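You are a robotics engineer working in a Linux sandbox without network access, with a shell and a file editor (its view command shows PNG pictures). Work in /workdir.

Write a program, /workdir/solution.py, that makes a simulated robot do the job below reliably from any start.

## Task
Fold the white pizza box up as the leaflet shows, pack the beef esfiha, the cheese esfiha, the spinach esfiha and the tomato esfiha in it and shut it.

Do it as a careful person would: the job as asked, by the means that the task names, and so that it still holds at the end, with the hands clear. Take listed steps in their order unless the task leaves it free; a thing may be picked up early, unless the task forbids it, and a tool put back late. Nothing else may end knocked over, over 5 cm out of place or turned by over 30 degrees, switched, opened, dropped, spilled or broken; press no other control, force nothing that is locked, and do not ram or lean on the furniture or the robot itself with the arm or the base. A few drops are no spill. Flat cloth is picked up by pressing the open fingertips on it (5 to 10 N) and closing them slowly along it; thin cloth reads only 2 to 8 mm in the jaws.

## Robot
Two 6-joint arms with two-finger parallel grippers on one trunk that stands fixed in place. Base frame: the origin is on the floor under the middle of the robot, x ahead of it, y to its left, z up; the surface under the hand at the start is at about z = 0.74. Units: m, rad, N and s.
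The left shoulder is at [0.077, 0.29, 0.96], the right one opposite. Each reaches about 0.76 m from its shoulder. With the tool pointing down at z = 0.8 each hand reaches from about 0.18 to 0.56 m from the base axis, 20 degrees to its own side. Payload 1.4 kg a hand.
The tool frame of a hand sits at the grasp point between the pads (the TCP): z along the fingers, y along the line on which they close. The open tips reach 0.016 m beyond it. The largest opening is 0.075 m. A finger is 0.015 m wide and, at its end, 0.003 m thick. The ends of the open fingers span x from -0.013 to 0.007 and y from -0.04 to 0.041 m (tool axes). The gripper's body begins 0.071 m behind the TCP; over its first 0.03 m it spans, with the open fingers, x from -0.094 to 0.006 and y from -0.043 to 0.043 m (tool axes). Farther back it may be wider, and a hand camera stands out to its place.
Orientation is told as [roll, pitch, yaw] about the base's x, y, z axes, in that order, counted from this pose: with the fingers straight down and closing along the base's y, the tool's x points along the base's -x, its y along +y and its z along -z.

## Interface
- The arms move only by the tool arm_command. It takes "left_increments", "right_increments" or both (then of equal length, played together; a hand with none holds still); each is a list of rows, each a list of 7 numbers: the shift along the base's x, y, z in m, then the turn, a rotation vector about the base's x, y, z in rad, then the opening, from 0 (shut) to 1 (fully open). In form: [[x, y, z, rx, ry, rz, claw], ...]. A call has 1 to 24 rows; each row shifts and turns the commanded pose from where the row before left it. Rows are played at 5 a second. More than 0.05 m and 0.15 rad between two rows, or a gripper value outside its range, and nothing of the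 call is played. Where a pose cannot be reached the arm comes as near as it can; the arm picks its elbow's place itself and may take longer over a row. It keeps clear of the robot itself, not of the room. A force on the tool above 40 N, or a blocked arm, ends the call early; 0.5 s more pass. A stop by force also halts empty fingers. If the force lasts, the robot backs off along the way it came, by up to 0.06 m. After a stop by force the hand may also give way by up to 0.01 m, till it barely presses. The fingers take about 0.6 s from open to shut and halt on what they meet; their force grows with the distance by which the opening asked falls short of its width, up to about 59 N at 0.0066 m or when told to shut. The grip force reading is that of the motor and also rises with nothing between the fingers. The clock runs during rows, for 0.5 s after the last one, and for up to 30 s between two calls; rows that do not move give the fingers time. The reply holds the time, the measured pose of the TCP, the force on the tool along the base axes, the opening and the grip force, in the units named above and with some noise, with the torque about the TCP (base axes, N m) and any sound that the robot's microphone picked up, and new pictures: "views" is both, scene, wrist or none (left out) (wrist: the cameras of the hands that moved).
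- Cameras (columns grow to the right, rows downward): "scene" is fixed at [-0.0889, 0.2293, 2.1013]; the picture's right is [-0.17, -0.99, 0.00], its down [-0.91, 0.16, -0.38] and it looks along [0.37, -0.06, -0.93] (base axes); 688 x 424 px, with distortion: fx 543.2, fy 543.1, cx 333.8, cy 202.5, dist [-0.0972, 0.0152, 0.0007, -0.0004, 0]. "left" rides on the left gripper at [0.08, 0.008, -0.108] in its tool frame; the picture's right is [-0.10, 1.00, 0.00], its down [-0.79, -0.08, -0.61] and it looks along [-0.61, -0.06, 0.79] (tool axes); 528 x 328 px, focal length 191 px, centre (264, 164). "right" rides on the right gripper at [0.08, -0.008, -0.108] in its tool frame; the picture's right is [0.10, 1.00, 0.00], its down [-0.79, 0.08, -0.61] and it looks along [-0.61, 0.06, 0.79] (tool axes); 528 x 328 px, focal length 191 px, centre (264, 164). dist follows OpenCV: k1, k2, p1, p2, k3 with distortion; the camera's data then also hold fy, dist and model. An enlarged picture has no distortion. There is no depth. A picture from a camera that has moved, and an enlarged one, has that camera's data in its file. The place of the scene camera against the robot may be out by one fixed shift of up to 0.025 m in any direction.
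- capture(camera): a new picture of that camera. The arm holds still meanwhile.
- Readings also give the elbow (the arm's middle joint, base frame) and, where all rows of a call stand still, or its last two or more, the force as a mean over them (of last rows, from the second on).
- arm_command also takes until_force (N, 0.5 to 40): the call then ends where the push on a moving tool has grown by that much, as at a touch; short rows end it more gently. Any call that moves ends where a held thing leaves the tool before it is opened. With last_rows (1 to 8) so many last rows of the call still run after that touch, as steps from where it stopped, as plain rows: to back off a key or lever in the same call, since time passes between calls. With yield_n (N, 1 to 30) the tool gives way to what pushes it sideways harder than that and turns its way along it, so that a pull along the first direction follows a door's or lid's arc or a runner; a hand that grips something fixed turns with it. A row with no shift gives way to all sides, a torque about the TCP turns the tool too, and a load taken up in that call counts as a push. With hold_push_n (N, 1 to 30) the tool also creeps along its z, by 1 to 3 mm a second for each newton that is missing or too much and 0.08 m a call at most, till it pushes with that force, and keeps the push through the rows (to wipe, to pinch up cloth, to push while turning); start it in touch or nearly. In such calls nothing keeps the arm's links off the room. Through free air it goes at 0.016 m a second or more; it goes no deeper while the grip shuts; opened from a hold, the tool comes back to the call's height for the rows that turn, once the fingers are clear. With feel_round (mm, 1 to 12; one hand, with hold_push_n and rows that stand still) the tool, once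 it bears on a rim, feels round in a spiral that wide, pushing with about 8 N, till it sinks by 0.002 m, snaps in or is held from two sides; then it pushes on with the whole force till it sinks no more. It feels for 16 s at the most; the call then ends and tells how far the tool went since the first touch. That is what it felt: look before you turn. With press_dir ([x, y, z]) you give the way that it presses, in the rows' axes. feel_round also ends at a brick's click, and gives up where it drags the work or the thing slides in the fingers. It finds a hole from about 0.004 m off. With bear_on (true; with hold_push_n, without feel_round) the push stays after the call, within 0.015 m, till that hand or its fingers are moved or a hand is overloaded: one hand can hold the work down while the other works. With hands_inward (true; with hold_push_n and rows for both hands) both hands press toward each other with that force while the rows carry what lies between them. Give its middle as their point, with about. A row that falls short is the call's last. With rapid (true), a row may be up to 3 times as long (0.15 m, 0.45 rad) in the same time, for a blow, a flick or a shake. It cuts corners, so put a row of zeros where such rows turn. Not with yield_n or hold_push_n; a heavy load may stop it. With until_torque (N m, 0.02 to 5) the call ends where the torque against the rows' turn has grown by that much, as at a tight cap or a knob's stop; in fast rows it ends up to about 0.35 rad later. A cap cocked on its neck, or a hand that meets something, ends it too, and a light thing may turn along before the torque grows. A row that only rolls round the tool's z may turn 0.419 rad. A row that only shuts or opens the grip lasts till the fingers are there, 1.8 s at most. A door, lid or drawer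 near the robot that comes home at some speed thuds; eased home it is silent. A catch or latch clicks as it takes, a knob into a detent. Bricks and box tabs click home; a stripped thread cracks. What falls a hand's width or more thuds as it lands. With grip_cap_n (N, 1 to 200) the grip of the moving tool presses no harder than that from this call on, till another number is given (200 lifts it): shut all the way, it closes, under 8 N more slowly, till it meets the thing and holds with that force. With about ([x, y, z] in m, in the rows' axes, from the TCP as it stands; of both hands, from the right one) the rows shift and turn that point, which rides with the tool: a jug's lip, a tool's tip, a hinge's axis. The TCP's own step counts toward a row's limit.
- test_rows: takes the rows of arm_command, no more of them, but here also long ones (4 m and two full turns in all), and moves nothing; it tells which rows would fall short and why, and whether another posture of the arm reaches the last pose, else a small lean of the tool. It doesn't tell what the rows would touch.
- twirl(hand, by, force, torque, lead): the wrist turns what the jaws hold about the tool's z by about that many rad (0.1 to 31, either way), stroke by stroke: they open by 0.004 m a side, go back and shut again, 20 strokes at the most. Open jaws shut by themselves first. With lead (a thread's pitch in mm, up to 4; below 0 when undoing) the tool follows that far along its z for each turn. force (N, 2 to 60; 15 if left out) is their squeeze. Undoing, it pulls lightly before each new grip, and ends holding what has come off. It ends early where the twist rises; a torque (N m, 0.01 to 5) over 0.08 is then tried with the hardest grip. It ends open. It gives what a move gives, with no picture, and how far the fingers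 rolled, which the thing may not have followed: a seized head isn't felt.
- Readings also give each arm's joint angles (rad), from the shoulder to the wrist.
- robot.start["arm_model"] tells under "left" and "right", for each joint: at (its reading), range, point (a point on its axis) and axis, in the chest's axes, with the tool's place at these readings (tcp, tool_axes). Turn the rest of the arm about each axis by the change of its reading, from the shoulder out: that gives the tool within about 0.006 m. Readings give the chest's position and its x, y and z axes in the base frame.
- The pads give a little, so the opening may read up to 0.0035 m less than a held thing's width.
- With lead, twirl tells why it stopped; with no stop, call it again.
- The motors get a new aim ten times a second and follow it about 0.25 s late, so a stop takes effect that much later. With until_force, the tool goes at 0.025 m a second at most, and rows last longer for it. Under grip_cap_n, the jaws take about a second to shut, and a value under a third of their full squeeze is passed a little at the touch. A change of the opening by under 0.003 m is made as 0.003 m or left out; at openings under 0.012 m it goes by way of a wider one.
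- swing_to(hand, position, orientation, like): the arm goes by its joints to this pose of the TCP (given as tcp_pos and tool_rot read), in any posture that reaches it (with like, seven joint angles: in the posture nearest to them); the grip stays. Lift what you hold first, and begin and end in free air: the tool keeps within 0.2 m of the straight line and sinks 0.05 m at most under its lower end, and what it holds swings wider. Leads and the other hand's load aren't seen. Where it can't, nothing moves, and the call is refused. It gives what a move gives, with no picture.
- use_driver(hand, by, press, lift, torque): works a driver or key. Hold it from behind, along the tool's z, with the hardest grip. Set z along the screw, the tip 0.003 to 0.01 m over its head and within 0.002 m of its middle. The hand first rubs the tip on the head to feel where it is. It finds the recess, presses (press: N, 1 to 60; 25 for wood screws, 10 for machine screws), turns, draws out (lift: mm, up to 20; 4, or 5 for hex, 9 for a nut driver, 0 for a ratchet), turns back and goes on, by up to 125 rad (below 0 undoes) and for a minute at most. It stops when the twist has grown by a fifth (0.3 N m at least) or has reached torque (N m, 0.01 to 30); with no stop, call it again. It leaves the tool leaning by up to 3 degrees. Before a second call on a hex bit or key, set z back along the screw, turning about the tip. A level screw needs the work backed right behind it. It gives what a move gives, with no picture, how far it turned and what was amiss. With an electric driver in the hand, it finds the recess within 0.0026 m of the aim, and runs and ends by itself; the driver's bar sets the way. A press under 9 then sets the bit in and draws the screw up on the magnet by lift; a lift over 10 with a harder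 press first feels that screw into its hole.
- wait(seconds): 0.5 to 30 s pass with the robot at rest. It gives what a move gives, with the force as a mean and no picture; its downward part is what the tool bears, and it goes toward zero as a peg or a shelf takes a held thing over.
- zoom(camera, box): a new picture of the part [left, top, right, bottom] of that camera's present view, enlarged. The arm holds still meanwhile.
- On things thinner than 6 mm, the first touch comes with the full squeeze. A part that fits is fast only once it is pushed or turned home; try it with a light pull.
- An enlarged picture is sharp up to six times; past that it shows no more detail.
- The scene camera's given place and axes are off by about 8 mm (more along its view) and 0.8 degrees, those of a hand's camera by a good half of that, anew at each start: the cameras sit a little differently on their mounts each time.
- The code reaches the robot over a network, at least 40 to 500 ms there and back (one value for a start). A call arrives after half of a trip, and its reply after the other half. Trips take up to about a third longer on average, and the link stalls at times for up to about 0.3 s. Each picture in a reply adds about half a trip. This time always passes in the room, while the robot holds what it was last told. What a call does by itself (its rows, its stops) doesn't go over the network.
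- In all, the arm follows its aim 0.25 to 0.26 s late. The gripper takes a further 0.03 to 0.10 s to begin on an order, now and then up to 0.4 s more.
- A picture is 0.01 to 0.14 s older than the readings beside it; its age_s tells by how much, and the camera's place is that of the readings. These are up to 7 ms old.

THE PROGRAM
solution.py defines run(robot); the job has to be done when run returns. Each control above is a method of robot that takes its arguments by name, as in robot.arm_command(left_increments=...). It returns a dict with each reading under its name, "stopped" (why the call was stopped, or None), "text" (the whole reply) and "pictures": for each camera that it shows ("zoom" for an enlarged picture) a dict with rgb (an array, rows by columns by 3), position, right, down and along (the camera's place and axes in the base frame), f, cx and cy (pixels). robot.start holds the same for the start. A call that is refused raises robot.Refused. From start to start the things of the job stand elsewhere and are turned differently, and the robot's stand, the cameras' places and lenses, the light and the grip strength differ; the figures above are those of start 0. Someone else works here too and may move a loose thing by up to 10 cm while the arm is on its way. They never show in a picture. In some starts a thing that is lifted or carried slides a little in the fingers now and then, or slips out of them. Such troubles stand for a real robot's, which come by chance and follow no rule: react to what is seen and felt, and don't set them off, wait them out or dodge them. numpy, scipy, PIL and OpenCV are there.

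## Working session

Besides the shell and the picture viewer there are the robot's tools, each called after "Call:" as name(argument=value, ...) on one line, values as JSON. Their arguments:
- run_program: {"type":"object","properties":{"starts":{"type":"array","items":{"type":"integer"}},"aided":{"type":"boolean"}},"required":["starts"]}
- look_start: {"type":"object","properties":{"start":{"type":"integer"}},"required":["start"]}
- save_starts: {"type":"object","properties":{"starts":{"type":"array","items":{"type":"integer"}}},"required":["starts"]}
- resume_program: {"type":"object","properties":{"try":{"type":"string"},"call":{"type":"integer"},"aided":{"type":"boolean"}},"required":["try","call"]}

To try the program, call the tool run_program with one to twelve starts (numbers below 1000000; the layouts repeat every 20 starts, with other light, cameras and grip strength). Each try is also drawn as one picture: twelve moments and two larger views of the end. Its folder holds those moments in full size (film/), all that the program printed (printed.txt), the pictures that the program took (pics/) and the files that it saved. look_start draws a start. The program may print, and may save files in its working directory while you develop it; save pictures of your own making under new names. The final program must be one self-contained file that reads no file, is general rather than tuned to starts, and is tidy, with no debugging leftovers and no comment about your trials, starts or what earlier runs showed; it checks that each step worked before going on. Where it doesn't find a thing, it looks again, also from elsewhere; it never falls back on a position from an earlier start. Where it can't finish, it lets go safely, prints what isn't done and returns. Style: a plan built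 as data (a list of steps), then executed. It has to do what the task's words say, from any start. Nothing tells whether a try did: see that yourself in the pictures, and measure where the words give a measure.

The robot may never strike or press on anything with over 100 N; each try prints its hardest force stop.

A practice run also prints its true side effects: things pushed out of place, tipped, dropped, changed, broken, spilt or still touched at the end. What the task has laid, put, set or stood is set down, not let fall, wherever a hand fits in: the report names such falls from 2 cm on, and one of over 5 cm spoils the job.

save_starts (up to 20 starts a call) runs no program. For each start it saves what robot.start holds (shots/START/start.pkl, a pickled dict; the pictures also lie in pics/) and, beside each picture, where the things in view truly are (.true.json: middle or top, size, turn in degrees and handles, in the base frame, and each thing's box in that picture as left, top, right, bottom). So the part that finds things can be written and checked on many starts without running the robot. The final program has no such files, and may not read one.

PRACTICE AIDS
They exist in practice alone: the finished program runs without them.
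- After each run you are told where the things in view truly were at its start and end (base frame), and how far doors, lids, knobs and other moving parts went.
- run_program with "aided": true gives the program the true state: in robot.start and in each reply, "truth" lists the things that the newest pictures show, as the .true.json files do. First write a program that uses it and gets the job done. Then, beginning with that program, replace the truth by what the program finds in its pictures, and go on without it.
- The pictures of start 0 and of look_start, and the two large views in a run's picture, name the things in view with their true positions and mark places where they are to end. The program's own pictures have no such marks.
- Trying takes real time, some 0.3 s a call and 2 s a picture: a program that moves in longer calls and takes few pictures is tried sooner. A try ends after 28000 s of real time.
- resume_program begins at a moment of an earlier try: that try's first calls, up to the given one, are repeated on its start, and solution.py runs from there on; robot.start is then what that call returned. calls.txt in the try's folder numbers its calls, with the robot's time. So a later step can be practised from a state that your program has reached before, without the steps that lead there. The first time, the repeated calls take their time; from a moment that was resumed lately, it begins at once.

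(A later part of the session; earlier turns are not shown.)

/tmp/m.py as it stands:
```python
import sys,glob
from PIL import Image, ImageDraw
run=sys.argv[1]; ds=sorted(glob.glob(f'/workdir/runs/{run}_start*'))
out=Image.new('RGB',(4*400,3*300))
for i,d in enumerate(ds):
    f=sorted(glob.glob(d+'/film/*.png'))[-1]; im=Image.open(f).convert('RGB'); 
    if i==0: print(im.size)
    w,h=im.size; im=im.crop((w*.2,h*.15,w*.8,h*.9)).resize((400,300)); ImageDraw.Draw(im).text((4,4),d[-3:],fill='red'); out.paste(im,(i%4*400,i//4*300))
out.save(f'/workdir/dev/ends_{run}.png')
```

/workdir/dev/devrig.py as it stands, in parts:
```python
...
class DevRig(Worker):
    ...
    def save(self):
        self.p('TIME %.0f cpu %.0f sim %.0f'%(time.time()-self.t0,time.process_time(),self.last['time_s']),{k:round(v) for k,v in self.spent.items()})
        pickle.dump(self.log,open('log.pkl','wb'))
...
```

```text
truly, parts that move: white pizza box left front ear turns from 90 (shut) to 0 (open) degrees: -0 at the start, -27.9 to 160.3 on the way, 89.6 at the end; white pizza box front wall turns from 90 (shut) to 0 (open) degrees: -0 at the start, -1 to 90.7 on the way, 89.5 at the end; white pizza box wall top turns from 90 (shut) to 0 (open) degrees: -0 at the start, -0.5 to 97.2 on the way, 79.5 at the end; white pizza box left side turns from 90 (shut) to 0 (open) degrees: 0 at the start, 0 to 146.3 on the way, 89.5 at the end; white pizza box inner wall turns from 90 (shut) to 0 (open) degrees: 0 at the start, 0 to 108.9 on the way, 99.5 at the end; white pizza box right front ear turns from 90 (shut) to 0 (open) degrees: -0 at the start, -27.9 to 155.4 on the way, 89.6 at the end; white pizza box left back ear turns from 90 (shut) to 0 (open) degrees: 0 at the start, -27.9 to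 163.4 on the way, 90 at the end; white pizza box right side turns from 90 (shut) to 0 (open) degrees: 0 at the start, 0 to 146.6 on the way, 89.5 at the end
The box is folded, packed and shut.

start 515: the program ran to its end; ended at 1254 s after 669 calls; force stops 1, the hardest at 40 N; side effects: none; picture: runs/098_start515/film.png
truly, at the start (base frame, m): white pizza box middle [0.414, 0.112, 0.741], turned -13.0 degrees; beef esfiha middle [0.56, -0.2, 0.752], turned 90.0 degrees; white pizza box inside top [0.415, 0.114, 0.743], turned -13.0 degrees; cheese esfiha middle [0.492, -0.257, 0.752], turned 160.0 degrees; spinach esfiha middle [0.424, -0.201, 0.752], turned -130.0 degrees; tomato esfiha middle [0.356, -0.258, 0.752], turned -60.0 degrees; white pizza box left side middle [0.302, 0.138, 0.741], turned to 0.0 degrees (shut 90.0, open 0.0); white pizza box left front ear middle [0.275, 0.019, 0.741], turned to -0.0 degrees (shut 90.0, open 0.0); white pizza box front wall middle [0.387, -0.005, 0.741], turned to -0.0 degrees (shut 90.0, open 0.0); white pizza box wall top middle [0.381, -0.032, 0.741], turned to -0.0 degrees (shut 90.0, open 0.0); esfiha tray middle [0.458, -0.229, 0.744], turned 90.0 degrees; white pizza box left back ear middle [0.329, 0.255, 0.741], turned to 0.0 degrees (shut 90.0, open 0.0); white pizza box inner wall middle [0.375, -0.058, 0.741], turned to 0.0 degrees (shut 90.0, open 0.0); white pizza box back wall middle [0.441, 0.23, 0.741], turned to -0.0 degrees (shut 90.0, open 0.0); white pizza box right side middle [0.527, 0.086, 0.741], turned to 0.0 degrees (shut 90.0, open 0.0); white pizza box right front ear middle [0.5, -0.033, 0.741], turned to -0.0 degrees (shut 90.0, open 0.0)
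truly, at the end (base frame, m): white pizza box middle [0.375, 0.062, 0.741], turned -7.0 degrees; white pizza box inside top [0.375, 0.064, 0.743], turned -7.0 degrees; white pizza box left lid wing middle [0.289, 0.076, 0.767], turned to 89.6 degrees (shut 90.0, open 0.0); white pizza box back wall middle [0.386, 0.159, 0.766], turned to 88.4 degrees (shut 90.0, open 0.0); white pizza box left side middle [0.284, 0.073, 0.766], turned to 89.5 degrees (shut 90.0, open 0.0); white pizza box lid middle [0.376, 0.068, 0.786], turned to 93.6 degrees (shut 90.0, open 0.0); white pizza box right back ear middle [0.45, 0.147, 0.766], turned to 90.6 degrees (shut 90.0, open 0.0); white pizza box wall top middle [0.364, -0.031, 0.79], turned to 80.4 degrees (shut 90.0, open 0.0); white pizza box lid flap middle [0.365, -0.023, 0.763], turned to 86.3 degrees (shut 90.0, open 0.0); white pizza box inner wall middle [0.365, -0.027, 0.767], turned to 98.6 degrees (shut 90.0, open 0.0); white pizza box right side middle [0.466, 0.052, 0.766], turned to 89.5 degrees (shut 90.0, open 0.0); white pizza box front wall middle [0.364, -0.034, 0.766], turned to 89.5 degrees (shut 90.0, open 0.0); white pizza box right front ear middle [0.426, -0.038, 0.766], turned to 89.6 degrees (shut 90.0, open 0.0); esfiha tray middle [0.458, -0.229, 0.744], turned 91.0 degrees
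truly, parts that move: white pizza box left side turns from 90 (shut) to 0 (open) degrees: 0 at the start, 0 to 146.2 on the way, 89.5 at the end; white pizza box left front ear turns from 90 (shut) to 0 (open) degrees: -0 at the start, -27.9 to 159.5 on the way, 89.6 at the end; white pizza box front wall turns from 90 (shut) to 0 (open) degrees: -0 at the start, -1.2 to 90.7 on the way, 89.5 at the end; white pizza box wall top turns from 90 (shut) to 0 (open) degrees: -0 at the start, -0.3 to 97.3 on the way, 80.4 at the end; white pizza box left back ear turns from 90 (shut) to 0 (open) degrees: 0 at the start, -27.9 to 163.6 on the way, 89.7 at the end; white pizza box inner wall turns from 90 (shut) to 0 (open) degrees: 0 at the start, -0.1 to 109.9 on the way, 98.6 at the end; white pizza box back wall turns from 90 (shut) to 0 (open) degrees: -0 at the start, -2.1 to 90.5 on the way, 88.4 at the end; white pizza box right side turns from 90 (shut) to 0 (open) degrees: 0 at the start, 0 to 145.4 on the way, 89.5 at the end
While trying to fold in the near wing: stopped in row 8 (right hand): the force on the tool passed its limit at 40 N (the readings are from after the stop); the commanded pose is now the measured one.
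The box is folded, packed and shut.

start 516: the program ran to its end; ended at 1382 s after 628 calls; force stops 0; side effects: none; picture: runs/098_start516/film.png
truly, at the start (base frame, m): white pizza box middle [0.456, 0.131, 0.741], turned 23.0 degrees; beef esfiha middle [0.613, -0.131, 0.752], turned 93.0 degrees; white pizza box inside top [0.456, 0.133, 0.743], turned 23.0 degrees; cheese esfiha middle [0.548, -0.19, 0.752], turned 163.0 degrees; spinach esfiha middle [0.477, -0.138, 0.752], turned -127.0 degrees; tomato esfiha middle [0.412, -0.197, 0.752], turned -57.0 degrees; esfiha tray middle [0.512, -0.164, 0.744], turned 93.0 degrees; white pizza box left front ear middle [0.397, -0.026, 0.741], turned to -0.0 degrees (shut 90.0, open 0.0); white pizza box left side middle [0.349, 0.087, 0.741], turned to 0.0 degrees (shut 90.0, open 0.0); white pizza box left back ear middle [0.303, 0.198, 0.741], turned to 0.0 degrees (shut 90.0, open 0.0); white pizza box inner wall middle [0.524, -0.03, 0.741], turned to 0.0 degrees (shut 90.0, open 0.0); white pizza box wall top middle [0.513, -0.005, 0.741], turned to -0.0 degrees (shut 90.0, open 0.0); white pizza box front wall middle [0.503, 0.02, 0.741], turned to -0.0 degrees (shut 90.0, open 0.0); white pizza box back wall middle [0.41, 0.243, 0.741], turned to -0.0 degrees (shut 90.0, open 0.0); white pizza box left lid wing middle [0.266, 0.311, 0.741], turned to 0.0 degrees (shut 90.0, open 0.0); white pizza box lid middle [0.365, 0.349, 0.741], turned to -0.0 degrees (shut 90.0, open 0.0)
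truly, at the end (base frame, m): white pizza box middle [0.364, 0.099, 0.741], turned 0.0 degrees; white pizza box left back ear middle [0.298, 0.192, 0.766], turned to 89.5 degrees (shut 90.0, open 0.0); white pizza box back wall middle [0.363, 0.197, 0.766], turned to 87.8 degrees (shut 90.0, open 0.0); white pizza box left lid wing middle [0.277, 0.103, 0.767], turned to 92.3 degrees (shut 90.0, open 0.0); white pizza box left side middle [0.272, 0.099, 0.766], turned to 89.6 degrees (shut 90.0, open 0.0); white pizza box lid middle [0.363, 0.106, 0.786], turned to 94.3 degrees (shut 90.0, open 0.0); white pizza box right back ear middle [0.428, 0.193, 0.766], turned to 90.0 degrees (shut 90.0, open 0.0); white pizza box wall top middle [0.364, 0.006, 0.79], turned to 80.6 degrees (shut 90.0, open 0.0); white pizza box right side middle [0.455, 0.1, 0.766], turned to 89.6 degrees (shut 90.0, open 0.0); white pizza box inner wall middle [0.364, 0.009, 0.767], turned to 98.4 degrees (shut 90.0, open 0.0); white pizza box front wall middle [0.364, 0.002, 0.766], turned to 89.5 degrees (shut 90.0, open 0.0); white pizza box right front ear middle [0.426, 0.006, 0.766], turned to 89.6 degrees (shut 90.0, open 0.0); esfiha tray middle [0.512, -0.164, 0.744], turned 93.0 degrees
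truly, parts that move: white pizza box left front ear turns from 90 (shut) to 0 (open) degrees: -0 at the start, -27.9 to 162 on the way, 89.6 at the end; white pizza box left side turns from 90 (shut) to 0 (open) degrees: 0 at the start, 0 to 146.8 on the way, 89.6 at the end; white pizza box left back ear turns from 90 (shut) to 0 (open) degrees: 0 at the start, -27.9 to 163.8 on the way, 89.5 at the end; white pizza box inner wall turns from 90 (shut) to 0 (open) degrees: 0 at the start, -0.1 to 109.3 on the way, 98.4 at the end; white pizza box wall top turns from 90 (shut) to 0 (open) degrees: -0 at the start, -0.3 to 97.4 on the way, 80.6 at the end; white pizza box front wall turns from 90 (shut) to 0 (open) degrees: -0 at the start, -0.1 to 90.6 on the way, 89.5 at the end; white pizza box back wall turns from 90 (shut) to 0 (open) degrees: -0 at the start, -0.5 to 90.5 on the way, 87.8 at the end; white pizza box left lid wing turns from 90 (shut) to 0 (open) degrees: 0 at the start, 0 to 164.9 on the way, 92.3 at the end
The box is folded, packed and shut.

start 517: the program ran to its end; ended at 1807 s after 760 calls; force stops 0; side effects: none; picture: runs/098_start517/film.png
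truly, at the start (base frame, m): white pizza box middle [0.381, 0.153, 0.741], turned 14.0 degrees; beef esfiha middle [0.253, -0.211, 0.752], turned -97.0 degrees; white pizza box inside top [0.381, 0.155, 0.743], turned 14.0 degrees; cheese esfiha middle [0.327, -0.163, 0.752], turned -27.0 degrees; spinach esfiha middle [0.388, -0.227, 0.752], turned 43.0 degrees; tomato esfiha middle [0.462, -0.179, 0.752], turned 113.0 degrees; esfiha tray middle [0.358, -0.195, 0.744], turned -97.0 degrees; white pizza box left side middle [0.269, 0.125, 0.741], turned to 0.0 degrees (shut 90.0, open 0.0); white pizza box left front ear middle [0.299, 0.007, 0.741], turned to -0.0 degrees (shut 90.0, open 0.0); white pizza box front wall middle [0.41, 0.036, 0.741], turned to -0.0 degrees (shut 90.0, open 0.0); white pizza box wall top middle [0.417, 0.009, 0.741], turned to -0.0 degrees (shut 90.0, open 0.0); white pizza box left back ear middle [0.24, 0.242, 0.741], turned to 0.0 degrees (shut 90.0, open 0.0); white pizza box inner wall middle [0.424, -0.017, 0.741], turned to 0.0 degrees (shut 90.0, open 0.0); white pizza box back wall middle [0.352, 0.27, 0.741], turned to -0.0 degrees (shut 90.0, open 0.0); white pizza box right side middle [0.494, 0.181, 0.741], turned to 0.0 degrees (shut 90.0, open 0.0); white pizza box right front ear middle [0.523, 0.062, 0.741], turned to -0.0 degrees (shut 90.0, open 0.0)
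truly, at the end (base frame, m): white pizza box middle [0.373, 0.102, 0.741], turned 0.0 degrees; white pizza box inside top [0.373, 0.104, 0.743], turned 0.0 degrees; white pizza box left back ear middle [0.308, 0.196, 0.766], turned to 90.3 degrees (shut 90.0, open 0.0); white pizza box back wall middle [0.373, 0.2, 0.766], turned to 88.2 degrees (shut 90.0, open 0.0); white pizza box left lid wing middle [0.287, 0.107, 0.767], turned to 92.0 degrees (shut 90.0, open 0.0); white pizza box left side middle [0.281, 0.103, 0.766], turned to 89.5 degrees (shut 90.0, open 0.0); white pizza box lid middle [0.373, 0.109, 0.786], turned to 93.8 degrees (shut 90.0, open 0.0); white pizza box right back ear middle [0.438, 0.195, 0.766], turned to 90.6 degrees (shut 90.0, open 0.0); white pizza box right lid wing middle [0.459, 0.106, 0.767], turned to 93.8 degrees (shut 90.0, open 0.0); white pizza box wall top middle [0.373, 0.009, 0.79], turned to 79.6 degrees (shut 90.0, open 0.0); esfiha tray middle [0.358, -0.195, 0.744], turned -97.0 degrees; white pizza box right side middle [0.465, 0.102, 0.766], turned to 89.5 degrees (shut 90.0, open 0.0); white pizza box inner wall middle [0.373, 0.013, 0.767], turned to 99.4 degrees (shut 90.0, open 0.0); white pizza box front wall middle [0.373, 0.006, 0.766], turned to 89.5 degrees (shut 90.0, open 0.0); white pizza box right front ear middle [0.435, 0.009, 0.766], turned to 89.6 degrees (shut 90.0, open 0.0); sweet carousel leaflet middle [0.641, 0.42, 0.873], turned 90.0 degrees
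truly, parts that move: white pizza box left side turns from 90 (shut) to 0 (open) degrees: 0 at the start, 0 to 147.3 on the way, 89.5 at the end; white pizza box left front ear turns from 90 (shut) to 0 (open) degrees: -0 at the start, -30.4 to 150.3 on the way, 89.6 at the end; white pizza box front wall turns from 90 (shut) to 0 (open) degrees: -0 at the start, -0.1 to 90.6 on the way, 89.5 at the end; white pizza box wall top turns from 90 (shut) to 0 (open) degrees: -0 at the start, -0.3 to 97.3 on the way, 79.6 at the end; white pizza box left back ear turns from 90 (shut) to 0 (open) degrees: 0 at the start, -30.4 to 163.1 on the way, 90.3 at the end; white pizza box inner wall turns from 90 (shut) to 0 (open) degrees: 0 at the start, -0.1 to 109.7 on the way, 99.4 at the end; white pizza box back wall turns from 90 (shut) to 0 (open) degrees: -0 at the start, -1.9 to 90.5 on the way, 88.2 at the end; white pizza box right side turns from 90 (shut) to 0 (open) degrees: 0 at the start, 0 to 146.6 on the way, 89.5 at the end
While trying to fold in the near wing: a pose is out of reach.
While trying to fold in the near wing: a pose is out of reach.
While trying to fold in the near wing: a pose is out of reach.
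The box is folded, packed and shut.

start 518: the program ran to its end; ended at 1226 s after 630 calls; force stops 0; side effects: none; picture: runs/098_start518/film.png
truly, at the start (base frame, m): white pizza box middle [0.421, 0.049, 0.741], turned -6.0 degrees; beef esfiha middle [0.299, -0.26, 0.752], turned -102.0 degrees; white pizza box inside top [0.421, 0.05, 0.743], turned -6.0 degrees; cheese esfiha middle [0.377, -0.219, 0.752], turned -32.0 degrees; spinach esfiha middle [0.433, -0.288, 0.752], turned 38.0 degrees; tomato esfiha middle [0.511, -0.247, 0.752], turned 108.0 degrees; esfiha tray middle [0.405, -0.253, 0.744], turned -102.0 degrees; white pizza box left side middle [0.306, 0.061, 0.741], turned to 0.0 degrees (shut 90.0, open 0.0); white pizza box inner wall middle [0.403, -0.125, 0.741], turned to 0.0 degrees (shut 90.0, open 0.0); white pizza box left front ear middle [0.294, -0.061, 0.741], turned to -0.0 degrees (shut 90.0, open 0.0); white pizza box wall top middle [0.406, -0.099, 0.741], turned to -0.0 degrees (shut 90.0, open 0.0); white pizza box left back ear middle [0.318, 0.18, 0.741], turned to 0.0 degrees (shut 90.0, open 0.0); white pizza box front wall middle [0.409, -0.071, 0.741], turned to -0.0 degrees (shut 90.0, open 0.0); white pizza box back wall middle [0.433, 0.169, 0.741], turned to -0.0 degrees (shut 90.0, open 0.0); white pizza box right front ear middle [0.523, -0.085, 0.741], turned to -0.0 degrees (shut 90.0, open 0.0); white pizza box left lid wing middle [0.34, 0.298, 0.741], turned to 0.0 degrees (shut 90.0, open 0.0)
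truly, at the end (base frame, m): white pizza box middle [0.364, 0.057, 0.741], turned -7.0 degrees; white pizza box left lid wing middle [0.278, 0.072, 0.77], turned to 89.6 degrees (shut 90.0, open 0.0); white pizza box back wall middle [0.376, 0.154, 0.766], turned to 87.5 degrees (shut 90.0, open 0.0); white pizza box left side middle [0.273, 0.068, 0.766], turned to 89.4 degrees (shut 90.0, open 0.0); white pizza box lid middle [0.365, 0.064, 0.789], turned to 93.0 degrees (shut 90.0, open 0.0); white pizza box right back ear middle [0.44, 0.142, 0.766], turned to 90.5 degrees (shut 90.0, open 0.0); white pizza box wall top middle [0.353, -0.036, 0.79], turned to 80.5 degrees (shut 90.0, open 0.0); white pizza box inner wall middle [0.354, -0.032, 0.767], turned to 98.6 degrees (shut 90.0, open 0.0); white pizza box right side middle [0.456, 0.046, 0.766], turned to 89.5 degrees (shut 90.0, open 0.0); esfiha tray middle [0.405, -0.253, 0.744], turned -102.0 degrees; white pizza box front wall middle [0.353, -0.039, 0.766], turned to 89.5 degrees (shut 90.0, open 0.0); white pizza box right front ear middle [0.415, -0.043, 0.766], turned to 89.6 degrees (shut 90.0, open 0.0)
truly, parts that move: white pizza box left side turns from 90 (shut) to 0 (open) degrees: 0 at the start, 0 to 146.6 on the way, 89.4 at the end; white pizza box inner wall turns from 90 (shut) to 0 (open) degrees: 0 at the start, 0 to 110.2 on the way, 98.6 at the end; white pizza box left front ear turns from 90 (shut) to 0 (open) degrees: -0 at the start, -27.9 to 157 on the way, 89.6 at the end; white pizza box wall top turns from 90 (shut) to 0 (open) degrees: -0 at the start, -0.4 to 97.4 on the way, 80.5 at the end; white pizza box left back ear turns from 90 (shut) to 0 (open) degrees: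 0 at the start, -27.9 to 162.9 on the way, 89.9 at the end; white pizza box front wall turns from 90 (shut) to 0 (open) degrees: -0 at the start, -4.9 to 90.6 on the way, 89.5 at the end; white pizza box back wall turns from 90 (shut) to 0 (open) degrees: -0 at the start, -0.4 to 90.5 on the way, 87.5 at the end; white pizza box right front ear turns from 90 (shut) to 0 (open) degrees: -0 at the start, -28.8 to 148.9 on the way, 89.6 at the end
The box is folded, packed and shut.

start 519: the program ran to its end; ended at 1411 s after 648 calls; force stops 0; side effects: none; picture: runs/098_start519/film.png
truly, at the start (base frame, m): white pizza box middle [0.479, 0.188, 0.741], turned -5.0 degrees; beef esfiha middle [0.362, -0.235, 0.752], turned -87.0 degrees; white pizza box inside top [0.479, 0.19, 0.743], turned -5.0 degrees; cheese esfiha middle [0.427, -0.175, 0.752], turned -17.0 degrees; spinach esfiha middle [0.497, -0.228, 0.752], turned 53.0 degrees; tomato esfiha middle [0.563, -0.169, 0.752], turned 123.0 degrees; white pizza box left front ear middle [0.352, 0.077, 0.741], turned to -0.0 degrees (shut 90.0, open 0.0); esfiha tray middle [0.462, -0.202, 0.744], turned -87.0 degrees; white pizza box left side middle [0.364, 0.199, 0.741], turned to 0.0 degrees (shut 90.0, open 0.0); white pizza box wall top middle [0.465, 0.041, 0.741], turned to -0.0 degrees (shut 90.0, open 0.0); white pizza box inner wall middle [0.462, 0.014, 0.741], turned to 0.0 degrees (shut 90.0, open 0.0); white pizza box front wall middle [0.467, 0.068, 0.741], turned to -0.0 degrees (shut 90.0, open 0.0); white pizza box left back ear middle [0.375, 0.319, 0.741], turned to 0.0 degrees (shut 90.0, open 0.0); white pizza box right front ear middle [0.582,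 0.055, 0.741], turned to -0.0 degrees (shut 90.0, open 0.0); white pizza box back wall middle [0.49, 0.309, 0.741], turned to -0.0 degrees (shut 90.0, open 0.0); white pizza box right side middle [0.594, 0.177, 0.741], turned to 0.0 degrees (shut 90.0, open 0.0)
truly, at the end (base frame, m): white pizza box middle [0.377, 0.057, 0.741], turned -6.0 degrees; white pizza box inside top [0.377, 0.058, 0.743], turned -6.0 degrees; white pizza box left lid wing middle [0.291, 0.069, 0.767], turned to 90.0 degrees (shut 90.0, open 0.0); white pizza box back wall middle [0.387, 0.153, 0.766], turned to 88.6 degrees (shut 90.0, open 0.0); white pizza box left side middle [0.286, 0.066, 0.766], turned to 89.5 degrees (shut 90.0, open 0.0); white pizza box lid middle [0.378, 0.063, 0.786], turned to 93.5 degrees (shut 90.0, open 0.0); white pizza box right back ear middle [0.451, 0.142, 0.766], turned to 91.0 degrees (shut 90.0, open 0.0); white pizza box wall top middle [0.368, -0.036, 0.79], turned to 81.7 degrees (shut 90.0, open 0.0); white pizza box right lid wing middle [0.463, 0.051, 0.767], turned to 93.0 degrees (shut 90.0, open 0.0); white pizza box inner wall middle [0.368, -0.033, 0.767], turned to 97.4 degrees (shut 90.0, open 0.0); white pizza box right side middle [0.469, 0.047, 0.766], turned to 89.5 degrees (shut 90.0, open 0.0); white pizza box front wall middle [0.367, -0.04, 0.766], turned to 89.5 degrees (shut 90.0, open 0.0); white pizza box right front ear middle [0.43, -0.043, 0.766], turned to 89.6 degrees (shut 90.0, open 0.0); esfiha tray middle [0.462, -0.202, 0.744], turned -87.0 degrees
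truly, parts that move: white pizza box left front ear turns from 90 (shut) to 0 (open) degrees: -0 at the start, -27.9 to 157.4 on the way, 89.6 at the end; white pizza box left side turns from 90 (shut) to 0 (open) degrees: 0 at the start, 0 to 146.7 on the way, 89.5 at the end; white pizza box wall top turns from 90 (shut) to 0 (open) degrees: -0 at the start, -0.3 to 97.5 on the way, 81.7 at the end; white pizza box inner wall turns from 90 (shut) to 0 (open) degrees: 0 at the start, 0 to 111 on the way, 97.4 at the end; white pizza box front wall turns from 90 (shut) to 0 (open) degrees: -0 at the start, -0.5 to 90.6 on the way, 89.5 at the end; white pizza box left back ear turns from 90 (shut) to 0 (open) degrees: 0 at the start, -27.9 to 163.2 on the way, 89.8 at the end; white pizza box right front ear turns from 90 (shut) to 0 (open) degrees: -0 at the start, -28.2 to 143.5 on the way, 89.6 at the end; white pizza box back wall turns from 90 (shut) to 0 (open) degrees: -0 at the start, -2.2 to 90.5 on the way, 88.6 at the end
The box is folded, packed and shut.

start 524: the program ran to its end; ended at 1387 s after 691 calls; force stops 0; side effects: none; picture: runs/098_start524/film.png
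truly, at the start (base frame, m): white pizza box middle [0.304, 0.214, 0.741], turned -24.0 degrees; beef esfiha middle [0.242, -0.148, 0.752], turned -86.0 degrees; white pizza box inside top [0.305, 0.216, 0.743], turned -24.0 degrees; cheese esfiha middle [0.305, -0.087, 0.752], turned -16.0 degrees; spinach esfiha middle [0.377, -0.138, 0.752], turned 54.0 degrees; tomato esfiha middle [0.441, -0.077, 0.752], turned 124.0 degrees; white pizza box front wall middle [0.255, 0.104, 0.741], turned to -0.0 degrees (shut 90.0, open 0.0); white pizza box wall top middle [0.244, 0.079, 0.741], turned to -0.0 degrees (shut 90.0, open 0.0); esfiha tray middle [0.341, -0.113, 0.744], turned -86.0 degrees; white pizza box right front ear middle [0.359, 0.055, 0.741], turned to -0.0 degrees (shut 90.0, open 0.0); white pizza box right side middle [0.41, 0.167, 0.741], turned to 0.0 degrees (shut 90.0, open 0.0); white pizza box inner wall middle [0.233, 0.054, 0.741], turned to 0.0 degrees (shut 90.0, open 0.0); white pizza box left front ear middle [0.149, 0.15, 0.741], turned to -0.0 degrees (shut 90.0, open 0.0); white pizza box left side middle [0.198, 0.261, 0.741], turned to 0.0 degrees (shut 90.0, open 0.0); white pizza box back wall middle [0.353, 0.325, 0.741], turned to -0.0 degrees (shut 90.0, open 0.0); white pizza box right back ear middle [0.458, 0.277, 0.741], turned to 0.0 degrees (shut 90.0, open 0.0)
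truly, at the end (base frame, m): white pizza box middle [0.359, 0.092, 0.741], turned -2.0 degrees; white pizza box left back ear middle [0.297, 0.188, 0.766], turned to 89.5 degrees (shut 90.0, open 0.0); white pizza box back wall middle [0.362, 0.19, 0.766], turned to 87.9 degrees (shut 90.0, open 0.0); white pizza box left lid wing middle [0.272, 0.099, 0.767], turned to 89.7 degrees (shut 90.0, open 0.0); white pizza box lid middle [0.359, 0.099, 0.786], turned to 94.2 degrees (shut 90.0, open 0.0); white pizza box left side middle [0.267, 0.095, 0.766], turned to 89.5 degrees (shut 90.0, open 0.0); white pizza box wall top middle [0.356, -0.001, 0.79], turned to 80.4 degrees (shut 90.0, open 0.0); white pizza box left front ear middle [0.293, 0.001, 0.766], turned to 89.6 degrees (shut 90.0, open 0.0); white pizza box right side middle [0.45, 0.089, 0.766], turned to 89.5 degrees (shut 90.0, open 0.0); white pizza box inner wall middle [0.356, 0.003, 0.767], turned to 98.6 degrees (shut 90.0, open 0.0); white pizza box front wall middle [0.356, -0.004, 0.766], turned to 89.5 degrees (shut 90.0, open 0.0); esfiha tray middle [0.341, -0.113, 0.744], turned -86.0 degrees
truly, parts that move: white pizza box front wall turns from 90 (shut) to 0 (open) degrees: -0 at the start, -0.9 to 90.6 on the way, 89.5 at the end; white pizza box wall top turns from 90 (shut) to 0 (open) degrees: -0 at the start, -0.4 to 97.3 on the way, 80.4 at the end; white pizza box right front ear turns from 90 (shut) to 0 (open) degrees: -0 at the start, -27.9 to 154.9 on the way, 89.6 at the end; white pizza box right side turns from 90 (shut) to 0 (open) degrees: 0 at the start, 0 to 146.6 on the way, 89.5 at the end; white pizza box inner wall turns from 90 (shut) to 0 (open) degrees: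 0 at the start, 0 to 109.7 on the way, 98.6 at the end; white pizza box left front ear turns from 90 (shut) to 0 (open) degrees: -0 at the start, -24.2 to 159.8 on the way, 89.6 at the end; white pizza box left side turns from 90 (shut) to 0 (open) degrees: 0 at the start, 0 to 144.8 on the way, 89.5 at the end; white pizza box back wall turns from 90 (shut) to 0 (open) degrees: -0 at the start, -0.6 to 90.5 on the way, 87.9 at the end
The box is folded, packed and shut.

start 527: the program ran to its end; ended at 1190 s after 604 calls; force stops 0; side effects: none; picture: runs/098_start527/film.png
truly, at the start (base frame, m): white pizza box middle [0.377, 0.209, 0.741], turned -1.0 degrees; beef esfiha middle [0.501, -0.133, 0.752], turned 68.0 degrees; white pizza box inside top [0.377, 0.211, 0.743], turned -1.0 degrees; cheese esfiha middle [0.417, -0.159, 0.752], turned 138.0 degrees; spinach esfiha middle [0.376, -0.081, 0.752], turned -152.0 degrees; tomato esfiha middle [0.291, -0.107, 0.752], turned -82.0 degrees; esfiha tray middle [0.396, -0.12, 0.744], turned 68.0 degrees; white pizza box left side middle [0.261, 0.211, 0.741], turned to 0.0 degrees (shut 90.0, open 0.0); white pizza box inner wall middle [0.374, 0.034, 0.741], turned to 0.0 degrees (shut 90.0, open 0.0); white pizza box front wall middle [0.375, 0.088, 0.741], turned to -0.0 degrees (shut 90.0, open 0.0); white pizza box wall top middle [0.374, 0.061, 0.741], turned to -0.0 degrees (shut 90.0, open 0.0); white pizza box back wall middle [0.379, 0.33, 0.741], turned to -0.0 degrees (shut 90.0, open 0.0); white pizza box left front ear middle [0.259, 0.089, 0.741], turned to -0.0 degrees (shut 90.0, open 0.0); white pizza box right side middle [0.493, 0.207, 0.741], turned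 to 0.0 degrees (shut 90.0, open 0.0); white pizza box left back ear middle [0.264, 0.332, 0.741], turned to 0.0 degrees (shut 90.0, open 0.0); white pizza box right front ear middle [0.49, 0.085, 0.741], turned to -0.0 degrees (shut 90.0, open 0.0)
truly, at the end (base frame, m): white pizza box middle [0.373, 0.121, 0.741], turned -3.0 degrees; white pizza box inside top [0.373, 0.123, 0.743], turned -3.0 degrees; white pizza box back wall middle [0.378, 0.218, 0.766], turned to 89.2 degrees (shut 90.0, open 0.0); white pizza box left lid wing middle [0.286, 0.128, 0.767], turned to 88.9 degrees (shut 90.0, open 0.0); white pizza box left side middle [0.282, 0.125, 0.766], turned to 89.5 degrees (shut 90.0, open 0.0); white pizza box lid middle [0.374, 0.127, 0.786], turned to 92.9 degrees (shut 90.0, open 0.0); white pizza box right back ear middle [0.442, 0.211, 0.766], turned to 91.9 degrees (shut 90.0, open 0.0); white pizza box wall top middle [0.369, 0.028, 0.79], turned to 79.7 degrees (shut 90.0, open 0.0); white pizza box right lid wing middle [0.459, 0.121, 0.767], turned to 93.1 degrees (shut 90.0, open 0.0); white pizza box right side middle [0.465, 0.117, 0.766], turned to 89.5 degrees (shut 90.0, open 0.0); white pizza box lid flap middle [0.37, 0.036, 0.763], turned to 87.2 degrees (shut 90.0, open 0.0); white pizza box inner wall middle [0.369, 0.032, 0.767], turned to 99.3 degrees (shut 90.0, open 0.0); white pizza box front wall middle [0.369, 0.025, 0.766], turned to 89.5 degrees (shut 90.0, open 0.0); white pizza box right front ear middle [0.432, 0.025, 0.766], turned to 89.6 degrees (shut 90.0, open 0.0); esfiha tray middle [0.396, -0.12, 0.744], turned 68.0 degrees
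truly, parts that move: white pizza box left side turns from 90 (shut) to 0 (open) degrees: 0 at the start, 0 to 147.5 on the way, 89.5 at the end; white pizza box inner wall turns from 90 (shut) to 0 (open) degrees: 0 at the start, 0 to 109.1 on the way, 99.3 at the end; white pizza box front wall turns from 90 (shut) to 0 (open) degrees: -0 at the start, -2.6 to 90.6 on the way, 89.5 at the end; white pizza box wall top turns from 90 (shut) to 0 (open) degrees: -0 at the start, -0.4 to 97.3 on the way, 79.7 at the end; white pizza box back wall turns from 90 (shut) to 0 (open) degrees: -0 at the start, -1.6 to 90.5 on the way, 89.2 at the end; white pizza box left front ear turns from 90 (shut) to 0 (open) degrees: -0 at the start, -31.4 to 160.3 on the way, 89.6 at the end; white pizza box right side turns from 90 (shut) to 0 (open) degrees: 0 at the start, 0 to 146.6 on the way, 89.5 at the end; white pizza box left back ear turns from 90 (shut) to 0 (open) degrees: 0 at the start, -31.3 to 163.6 on the way, 89.5 at the end
The box is folded, packed and shut.

start 532: the program ran to its end; ended at 1363 s after 644 calls; force stops 0; side effects: none; picture: runs/098_start532/film.png
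truly, at the start (base frame, m): white pizza box middle [0.468, 0.239, 0.741], turned 16.0 degrees; beef esfiha middle [0.407, -0.183, 0.752], turned -84.0 degrees; white pizza box inside top [0.467, 0.24, 0.743], turned 16.0 degrees; cheese esfiha middle [0.468, -0.12, 0.752], turned -14.0 degrees; spinach esfiha middle [0.542, -0.169, 0.752], turned 56.0 degrees; tomato esfiha middle [0.604, -0.106, 0.752], turned 126.0 degrees; white pizza box left side middle [0.356, 0.207, 0.741], turned to 0.0 degrees (shut 90.0, open 0.0); white pizza box left front ear middle [0.39, 0.09, 0.741], turned to -0.0 degrees (shut 90.0, open 0.0); white pizza box left back ear middle [0.324, 0.323, 0.741], turned to 0.0 degrees (shut 90.0, open 0.0); white pizza box front wall middle [0.501, 0.122, 0.741], turned to -0.0 degrees (shut 90.0, open 0.0); white pizza box wall top middle [0.508, 0.096, 0.741], turned to -0.0 degrees (shut 90.0, open 0.0); white pizza box inner wall middle [0.515, 0.07, 0.741], turned to 0.0 degrees (shut 90.0, open 0.0); white pizza box back wall middle [0.435, 0.355, 0.741], turned to -0.0 degrees (shut 90.0, open 0.0); white pizza box left lid wing middle [0.301, 0.441, 0.741], turned to 0.0 degrees (shut 90.0, open 0.0); white pizza box right side middle [0.579, 0.27, 0.741], turned to 0.0 degrees (shut 90.0, open 0.0); white pizza box right front ear middle [0.612, 0.152, 0.741], turned to -0.0 degrees (shut 90.0, open 0.0)
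truly, at the end (base frame, m): white pizza box middle [0.362, 0.1, 0.741], turned 0.0 degrees; white pizza box inside top [0.362, 0.102, 0.743], turned 0.0 degrees; white pizza box left back ear middle [0.297, 0.194, 0.766], turned to 89.5 degrees (shut 90.0, open 0.0); white pizza box back wall middle [0.362, 0.197, 0.766], turned to 88.4 degrees (shut 90.0, open 0.0); white pizza box left lid wing middle [0.275, 0.104, 0.767], turned to 91.2 degrees (shut 90.0, open 0.0); white pizza box lid middle [0.362, 0.106, 0.786], turned to 93.7 degrees (shut 90.0, open 0.0); white pizza box left side middle [0.27, 0.1, 0.766], turned to 89.5 degrees (shut 90.0, open 0.0); white pizza box right back ear middle [0.427, 0.193, 0.766], turned to 90.5 degrees (shut 90.0, open 0.0); white pizza box right lid wing middle [0.448, 0.104, 0.767], turned to 91.8 degrees (shut 90.0, open 0.0); white pizza box wall top middle [0.361, 0.006, 0.79], turned to 81.6 degrees (shut 90.0, open 0.0); white pizza box right side middle [0.453, 0.1, 0.766], turned to 89.5 degrees (shut 90.0, open 0.0); white pizza box inner wall middle [0.361, 0.01, 0.767], turned to 97.4 degrees (shut 90.0, open 0.0); white pizza box front wall middle [0.361, 0.003, 0.766], turned to 89.5 degrees (shut 90.0, open 0.0); white pizza box right front ear middle [0.424, 0.006, 0.766], turned to 89.6 degrees (shut 90.0, open 0.0); esfiha tray middle [0.505, -0.145, 0.744], turned -84.0 degrees
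truly, parts that move: white pizza box left side turns from 90 (shut) to 0 (open) degrees: 0 at the start, -0.2 to 147.6 on the way, 89.5 at the end; white pizza box left front ear turns from 90 (shut) to 0 (open) degrees: -0 at the start, -31.7 to 161.4 on the way, 89.6 at the end; white pizza box left back ear turns from 90 (shut) to 0 (open) degrees: 0 at the start, -31.7 to 164.1 on the way, 89.5 at the end; white pizza box front wall turns from 90 (shut) to 0 (open) degrees: -0 at the start, -0.1 to 90.6 on the way, 89.5 at the end; white pizza box wall top turns from 90 (shut) to 0 (open) degrees: -0 at the start, -0.2 to 97.6 on the way, 81.6 at the end; white pizza box inner wall turns from 90 (shut) to 0 (open) degrees: 0 at the start, -0.1 to 110 on the way, 97.4 at the end; white pizza box back wall turns from 90 (shut) to 0 (open) degrees: -0 at the start, -1.9 to 90.5 on the way, 88.4 at the end; white pizza box left lid wing turns from 90 (shut) to 0 (open) degrees: 0 at the start, 0 to 163.5 on the way, 91.2 at the end
The box is folded, packed and shut.

start 537: the program ran to its end; ended at 1558 s after 705 calls; force stops 0; side effects: none; picture: runs/098_start537/film.png
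truly, at the start (base frame, m): white pizza box middle [0.381, 0.153, 0.741], turned 14.0 degrees; beef esfiha middle [0.253, -0.211, 0.752], turned -97.0 degrees; white pizza box inside top [0.381, 0.155, 0.743], turned 14.0 degrees; cheese esfiha middle [0.327, -0.163, 0.752], turned -27.0 degrees; spinach esfiha middle [0.388, -0.227, 0.752], turned 43.0 degrees; tomato esfiha middle [0.462, -0.179, 0.752], turned 113.0 degrees; white pizza box left side middle [0.269, 0.125, 0.741], turned to 0.0 degrees (shut 90.0, open 0.0); white pizza box left front ear middle [0.299, 0.006, 0.741], turned to -0.0 degrees (shut 90.0, open 0.0); white pizza box front wall middle [0.41, 0.036, 0.741], turned to -0.0 degrees (shut 90.0, open 0.0); white pizza box wall top middle [0.417, 0.009, 0.741], turned to -0.0 degrees (shut 90.0, open 0.0); esfiha tray middle [0.358, -0.195, 0.744], turned -97.0 degrees; white pizza box inner wall middle [0.424, -0.017, 0.741], turned to 0.0 degrees (shut 90.0, open 0.0); white pizza box left back ear middle [0.24, 0.242, 0.741], turned to 0.0 degrees (shut 90.0, open 0.0); white pizza box back wall middle [0.352, 0.27, 0.741], turned to -0.0 degrees (shut 90.0, open 0.0); white pizza box right side middle [0.494, 0.181, 0.741], turned to 0.0 degrees (shut 90.0, open 0.0); white pizza box right front ear middle [0.523, 0.062, 0.741], turned to -0.0 degrees (shut 90.0, open 0.0)
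truly, at the end (base frame, m): white pizza box middle [0.35, 0.05, 0.741], turned -3.0 degrees; white pizza box left back ear middle [0.29, 0.146, 0.766], turned to 91.4 degrees (shut 90.0, open 0.0); white pizza box back wall middle [0.355, 0.147, 0.766], turned to 88.9 degrees (shut 90.0, open 0.0); white pizza box left lid wing middle [0.263, 0.058, 0.767], turned to 88.6 degrees (shut 90.0, open 0.0); white pizza box left side middle [0.258, 0.055, 0.766], turned to 89.5 degrees (shut 90.0, open 0.0); white pizza box lid middle [0.35, 0.056, 0.786], turned to 93.1 degrees (shut 90.0, open 0.0); white pizza box right back ear middle [0.419, 0.14, 0.766], turned to 89.8 degrees (shut 90.0, open 0.0); white pizza box wall top middle [0.345, -0.043, 0.79], turned to 79.6 degrees (shut 90.0, open 0.0); white pizza box right lid wing middle [0.436, 0.049, 0.767], turned to 93.9 degrees (shut 90.0, open 0.0); white pizza box right side middle [0.441, 0.046, 0.766], turned to 89.5 degrees (shut 90.0, open 0.0); white pizza box inner wall middle [0.345, -0.039, 0.767], turned to 99.4 degrees (shut 90.0, open 0.0); esfiha tray middle [0.358, -0.195, 0.744], turned -97.0 degrees; white pizza box front wall middle [0.345, -0.046, 0.766], turned to 89.5 degrees (shut 90.0, open 0.0); white pizza box right front ear middle [0.407, -0.046, 0.766], turned to 89.6 degrees (shut 90.0, open 0.0)
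truly, parts that move: white pizza box left side turns from 90 (shut) to 0 (open) degrees: 0 at the start, 0 to 146.9 on the way, 89.5 at the end; white pizza box left front ear turns from 90 (shut) to 0 (open) degrees: -0 at the start, -28.3 to 164.2 on the way, 89.6 at the end; white pizza box front wall turns from 90 (shut) to 0 (open) degrees: -0 at the start, -0.1 to 90.6 on the way, 89.5 at the end; white pizza box wall top turns from 90 (shut) to 0 (open) degrees: -0 at the start, -0 to 97.3 on the way, 79.6 at the end; white pizza box inner wall turns from 90 (shut) to 0 (open) degrees: 0 at the start, 0 to 110.3 on the way, 99.4 at the end; white pizza box left back ear turns from 90 (shut) to 0 (open) degrees: 0 at the start, -28.2 to 163.3 on the way, 91.4 at the end; white pizza box back wall turns from 90 (shut) to 0 (open) degrees: -0 at the start, -2.6 to 90.5 on the way, 88.9 at the end; white pizza box right side turns from 90 (shut) to 0 (open) degrees: 0 at the start, 0 to 147 on the way, 89.5 at the end
While trying to fold in the near wing: a pose is out of reach.
While trying to fold in the near wing: a pose is out of reach.
The box is folded, packed and shut.
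```

```bash
cd /workdir; python3 /tmp/m.py 098; cat > /tmp/m2.py <<'E'
import glob
from PIL import Image, ImageDraw
ds=sorted(glob.glob('/workdir/runs/09[78]_start*'))
out=Image.new('RGB',(6*317,4*197))
for i,d in enumerate(ds):
    fs=sorted(glob.glob(d+'/pics/*.png'),key=lambda f:int(f.split('/')[-1].split('_')[0]))
    tail=fs[-12:]; k=max(j for j in range(1,len(tail)-1) if 'left' in tail[j-1] and 'right' in tail[j] and 'right' in tail[j+1] and j+2<len(tail) and j<=len(tail)-3)
    im=Image.open(tail[k-1]).convert('RGB').resize((317,197)); ImageDraw.Draw(im).text((4,4),d[-3:],fill='red'); out.paste(im,(i%6*317,i//6*197))
out.save('/workdir/dev/packed_098.png')
E
python3 /tmp/m2.py; cmp solution.py dev/final_097.py && cmp solution.py runs/098_start537/solution.py && echo same
```

```text
(640, 400)
same
```

View /workdir/dev/ends_098.png

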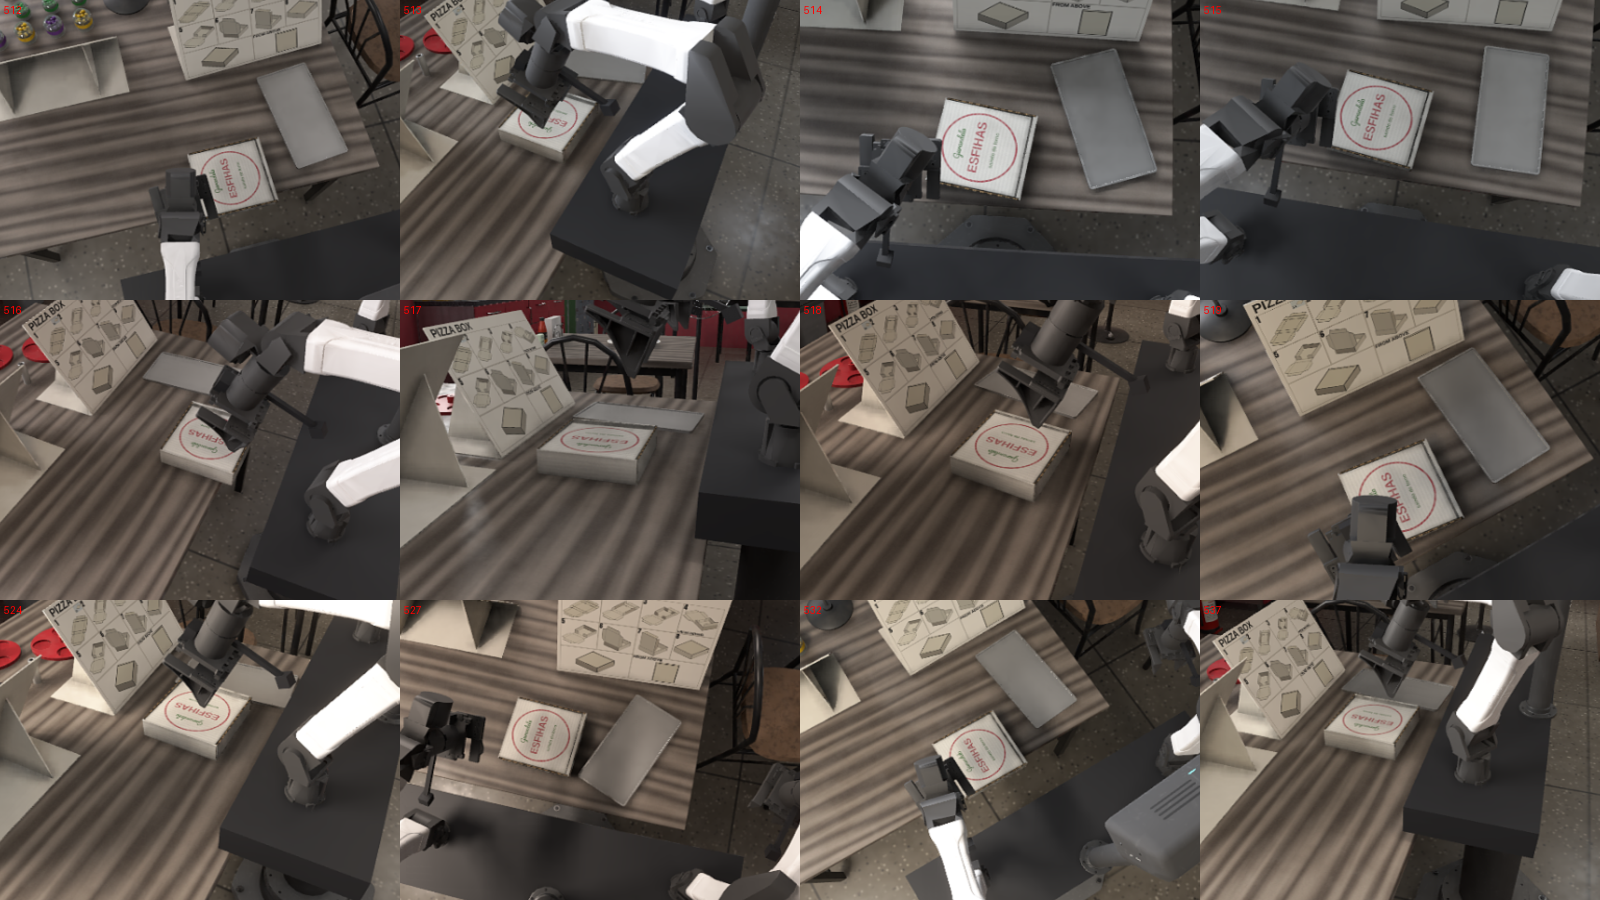

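View /workdir/dev/packed_098.png

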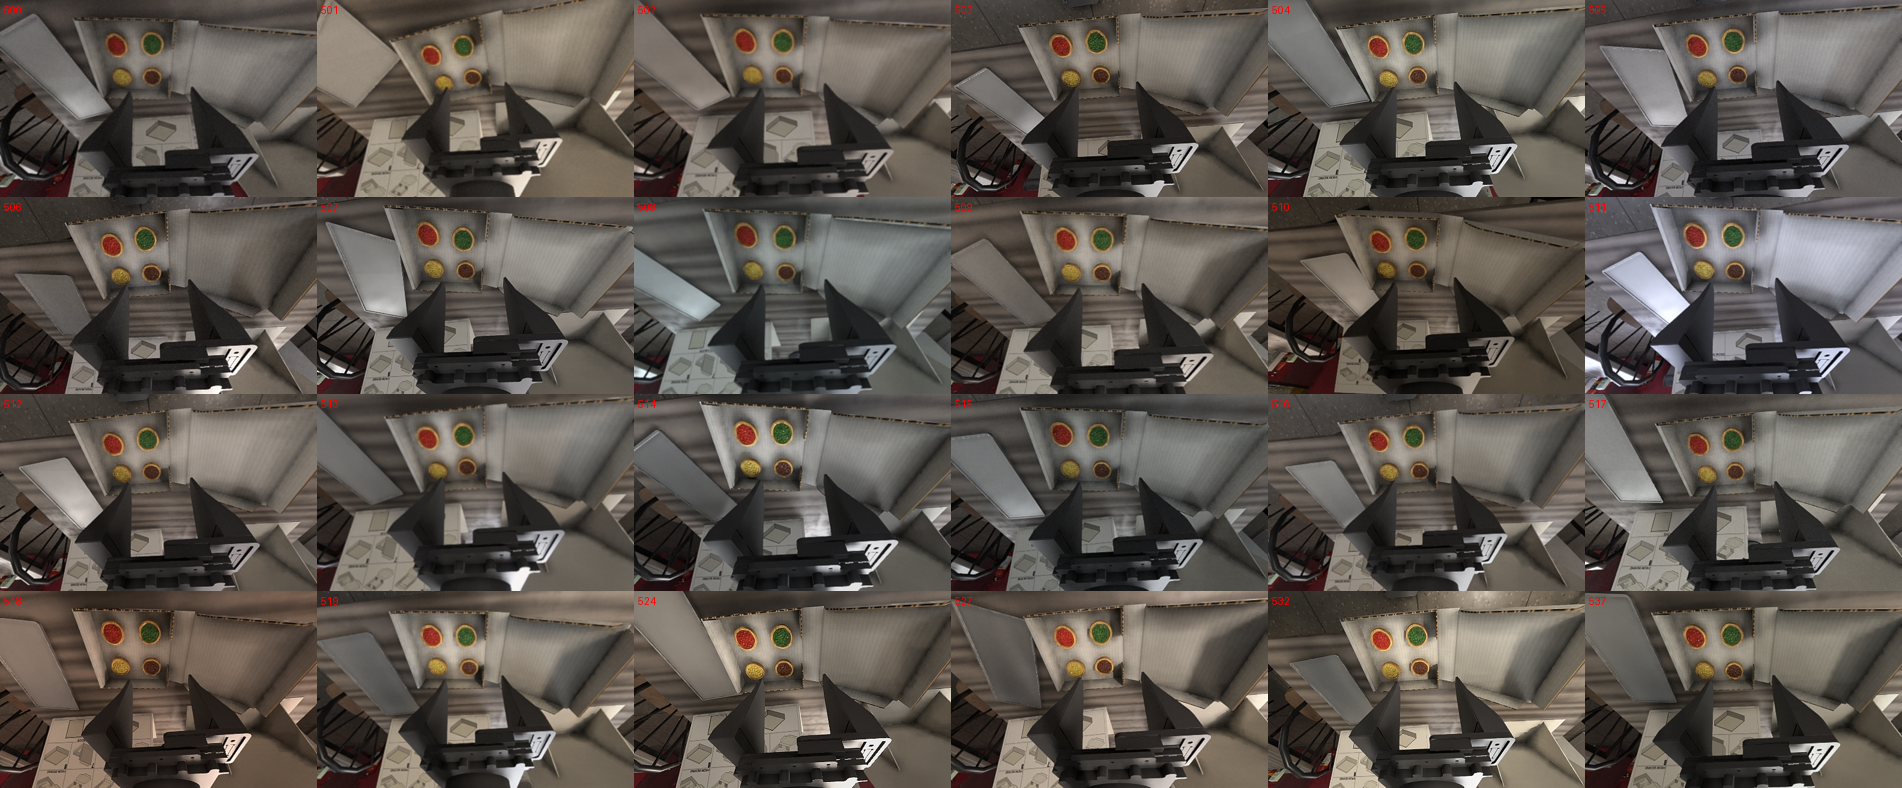

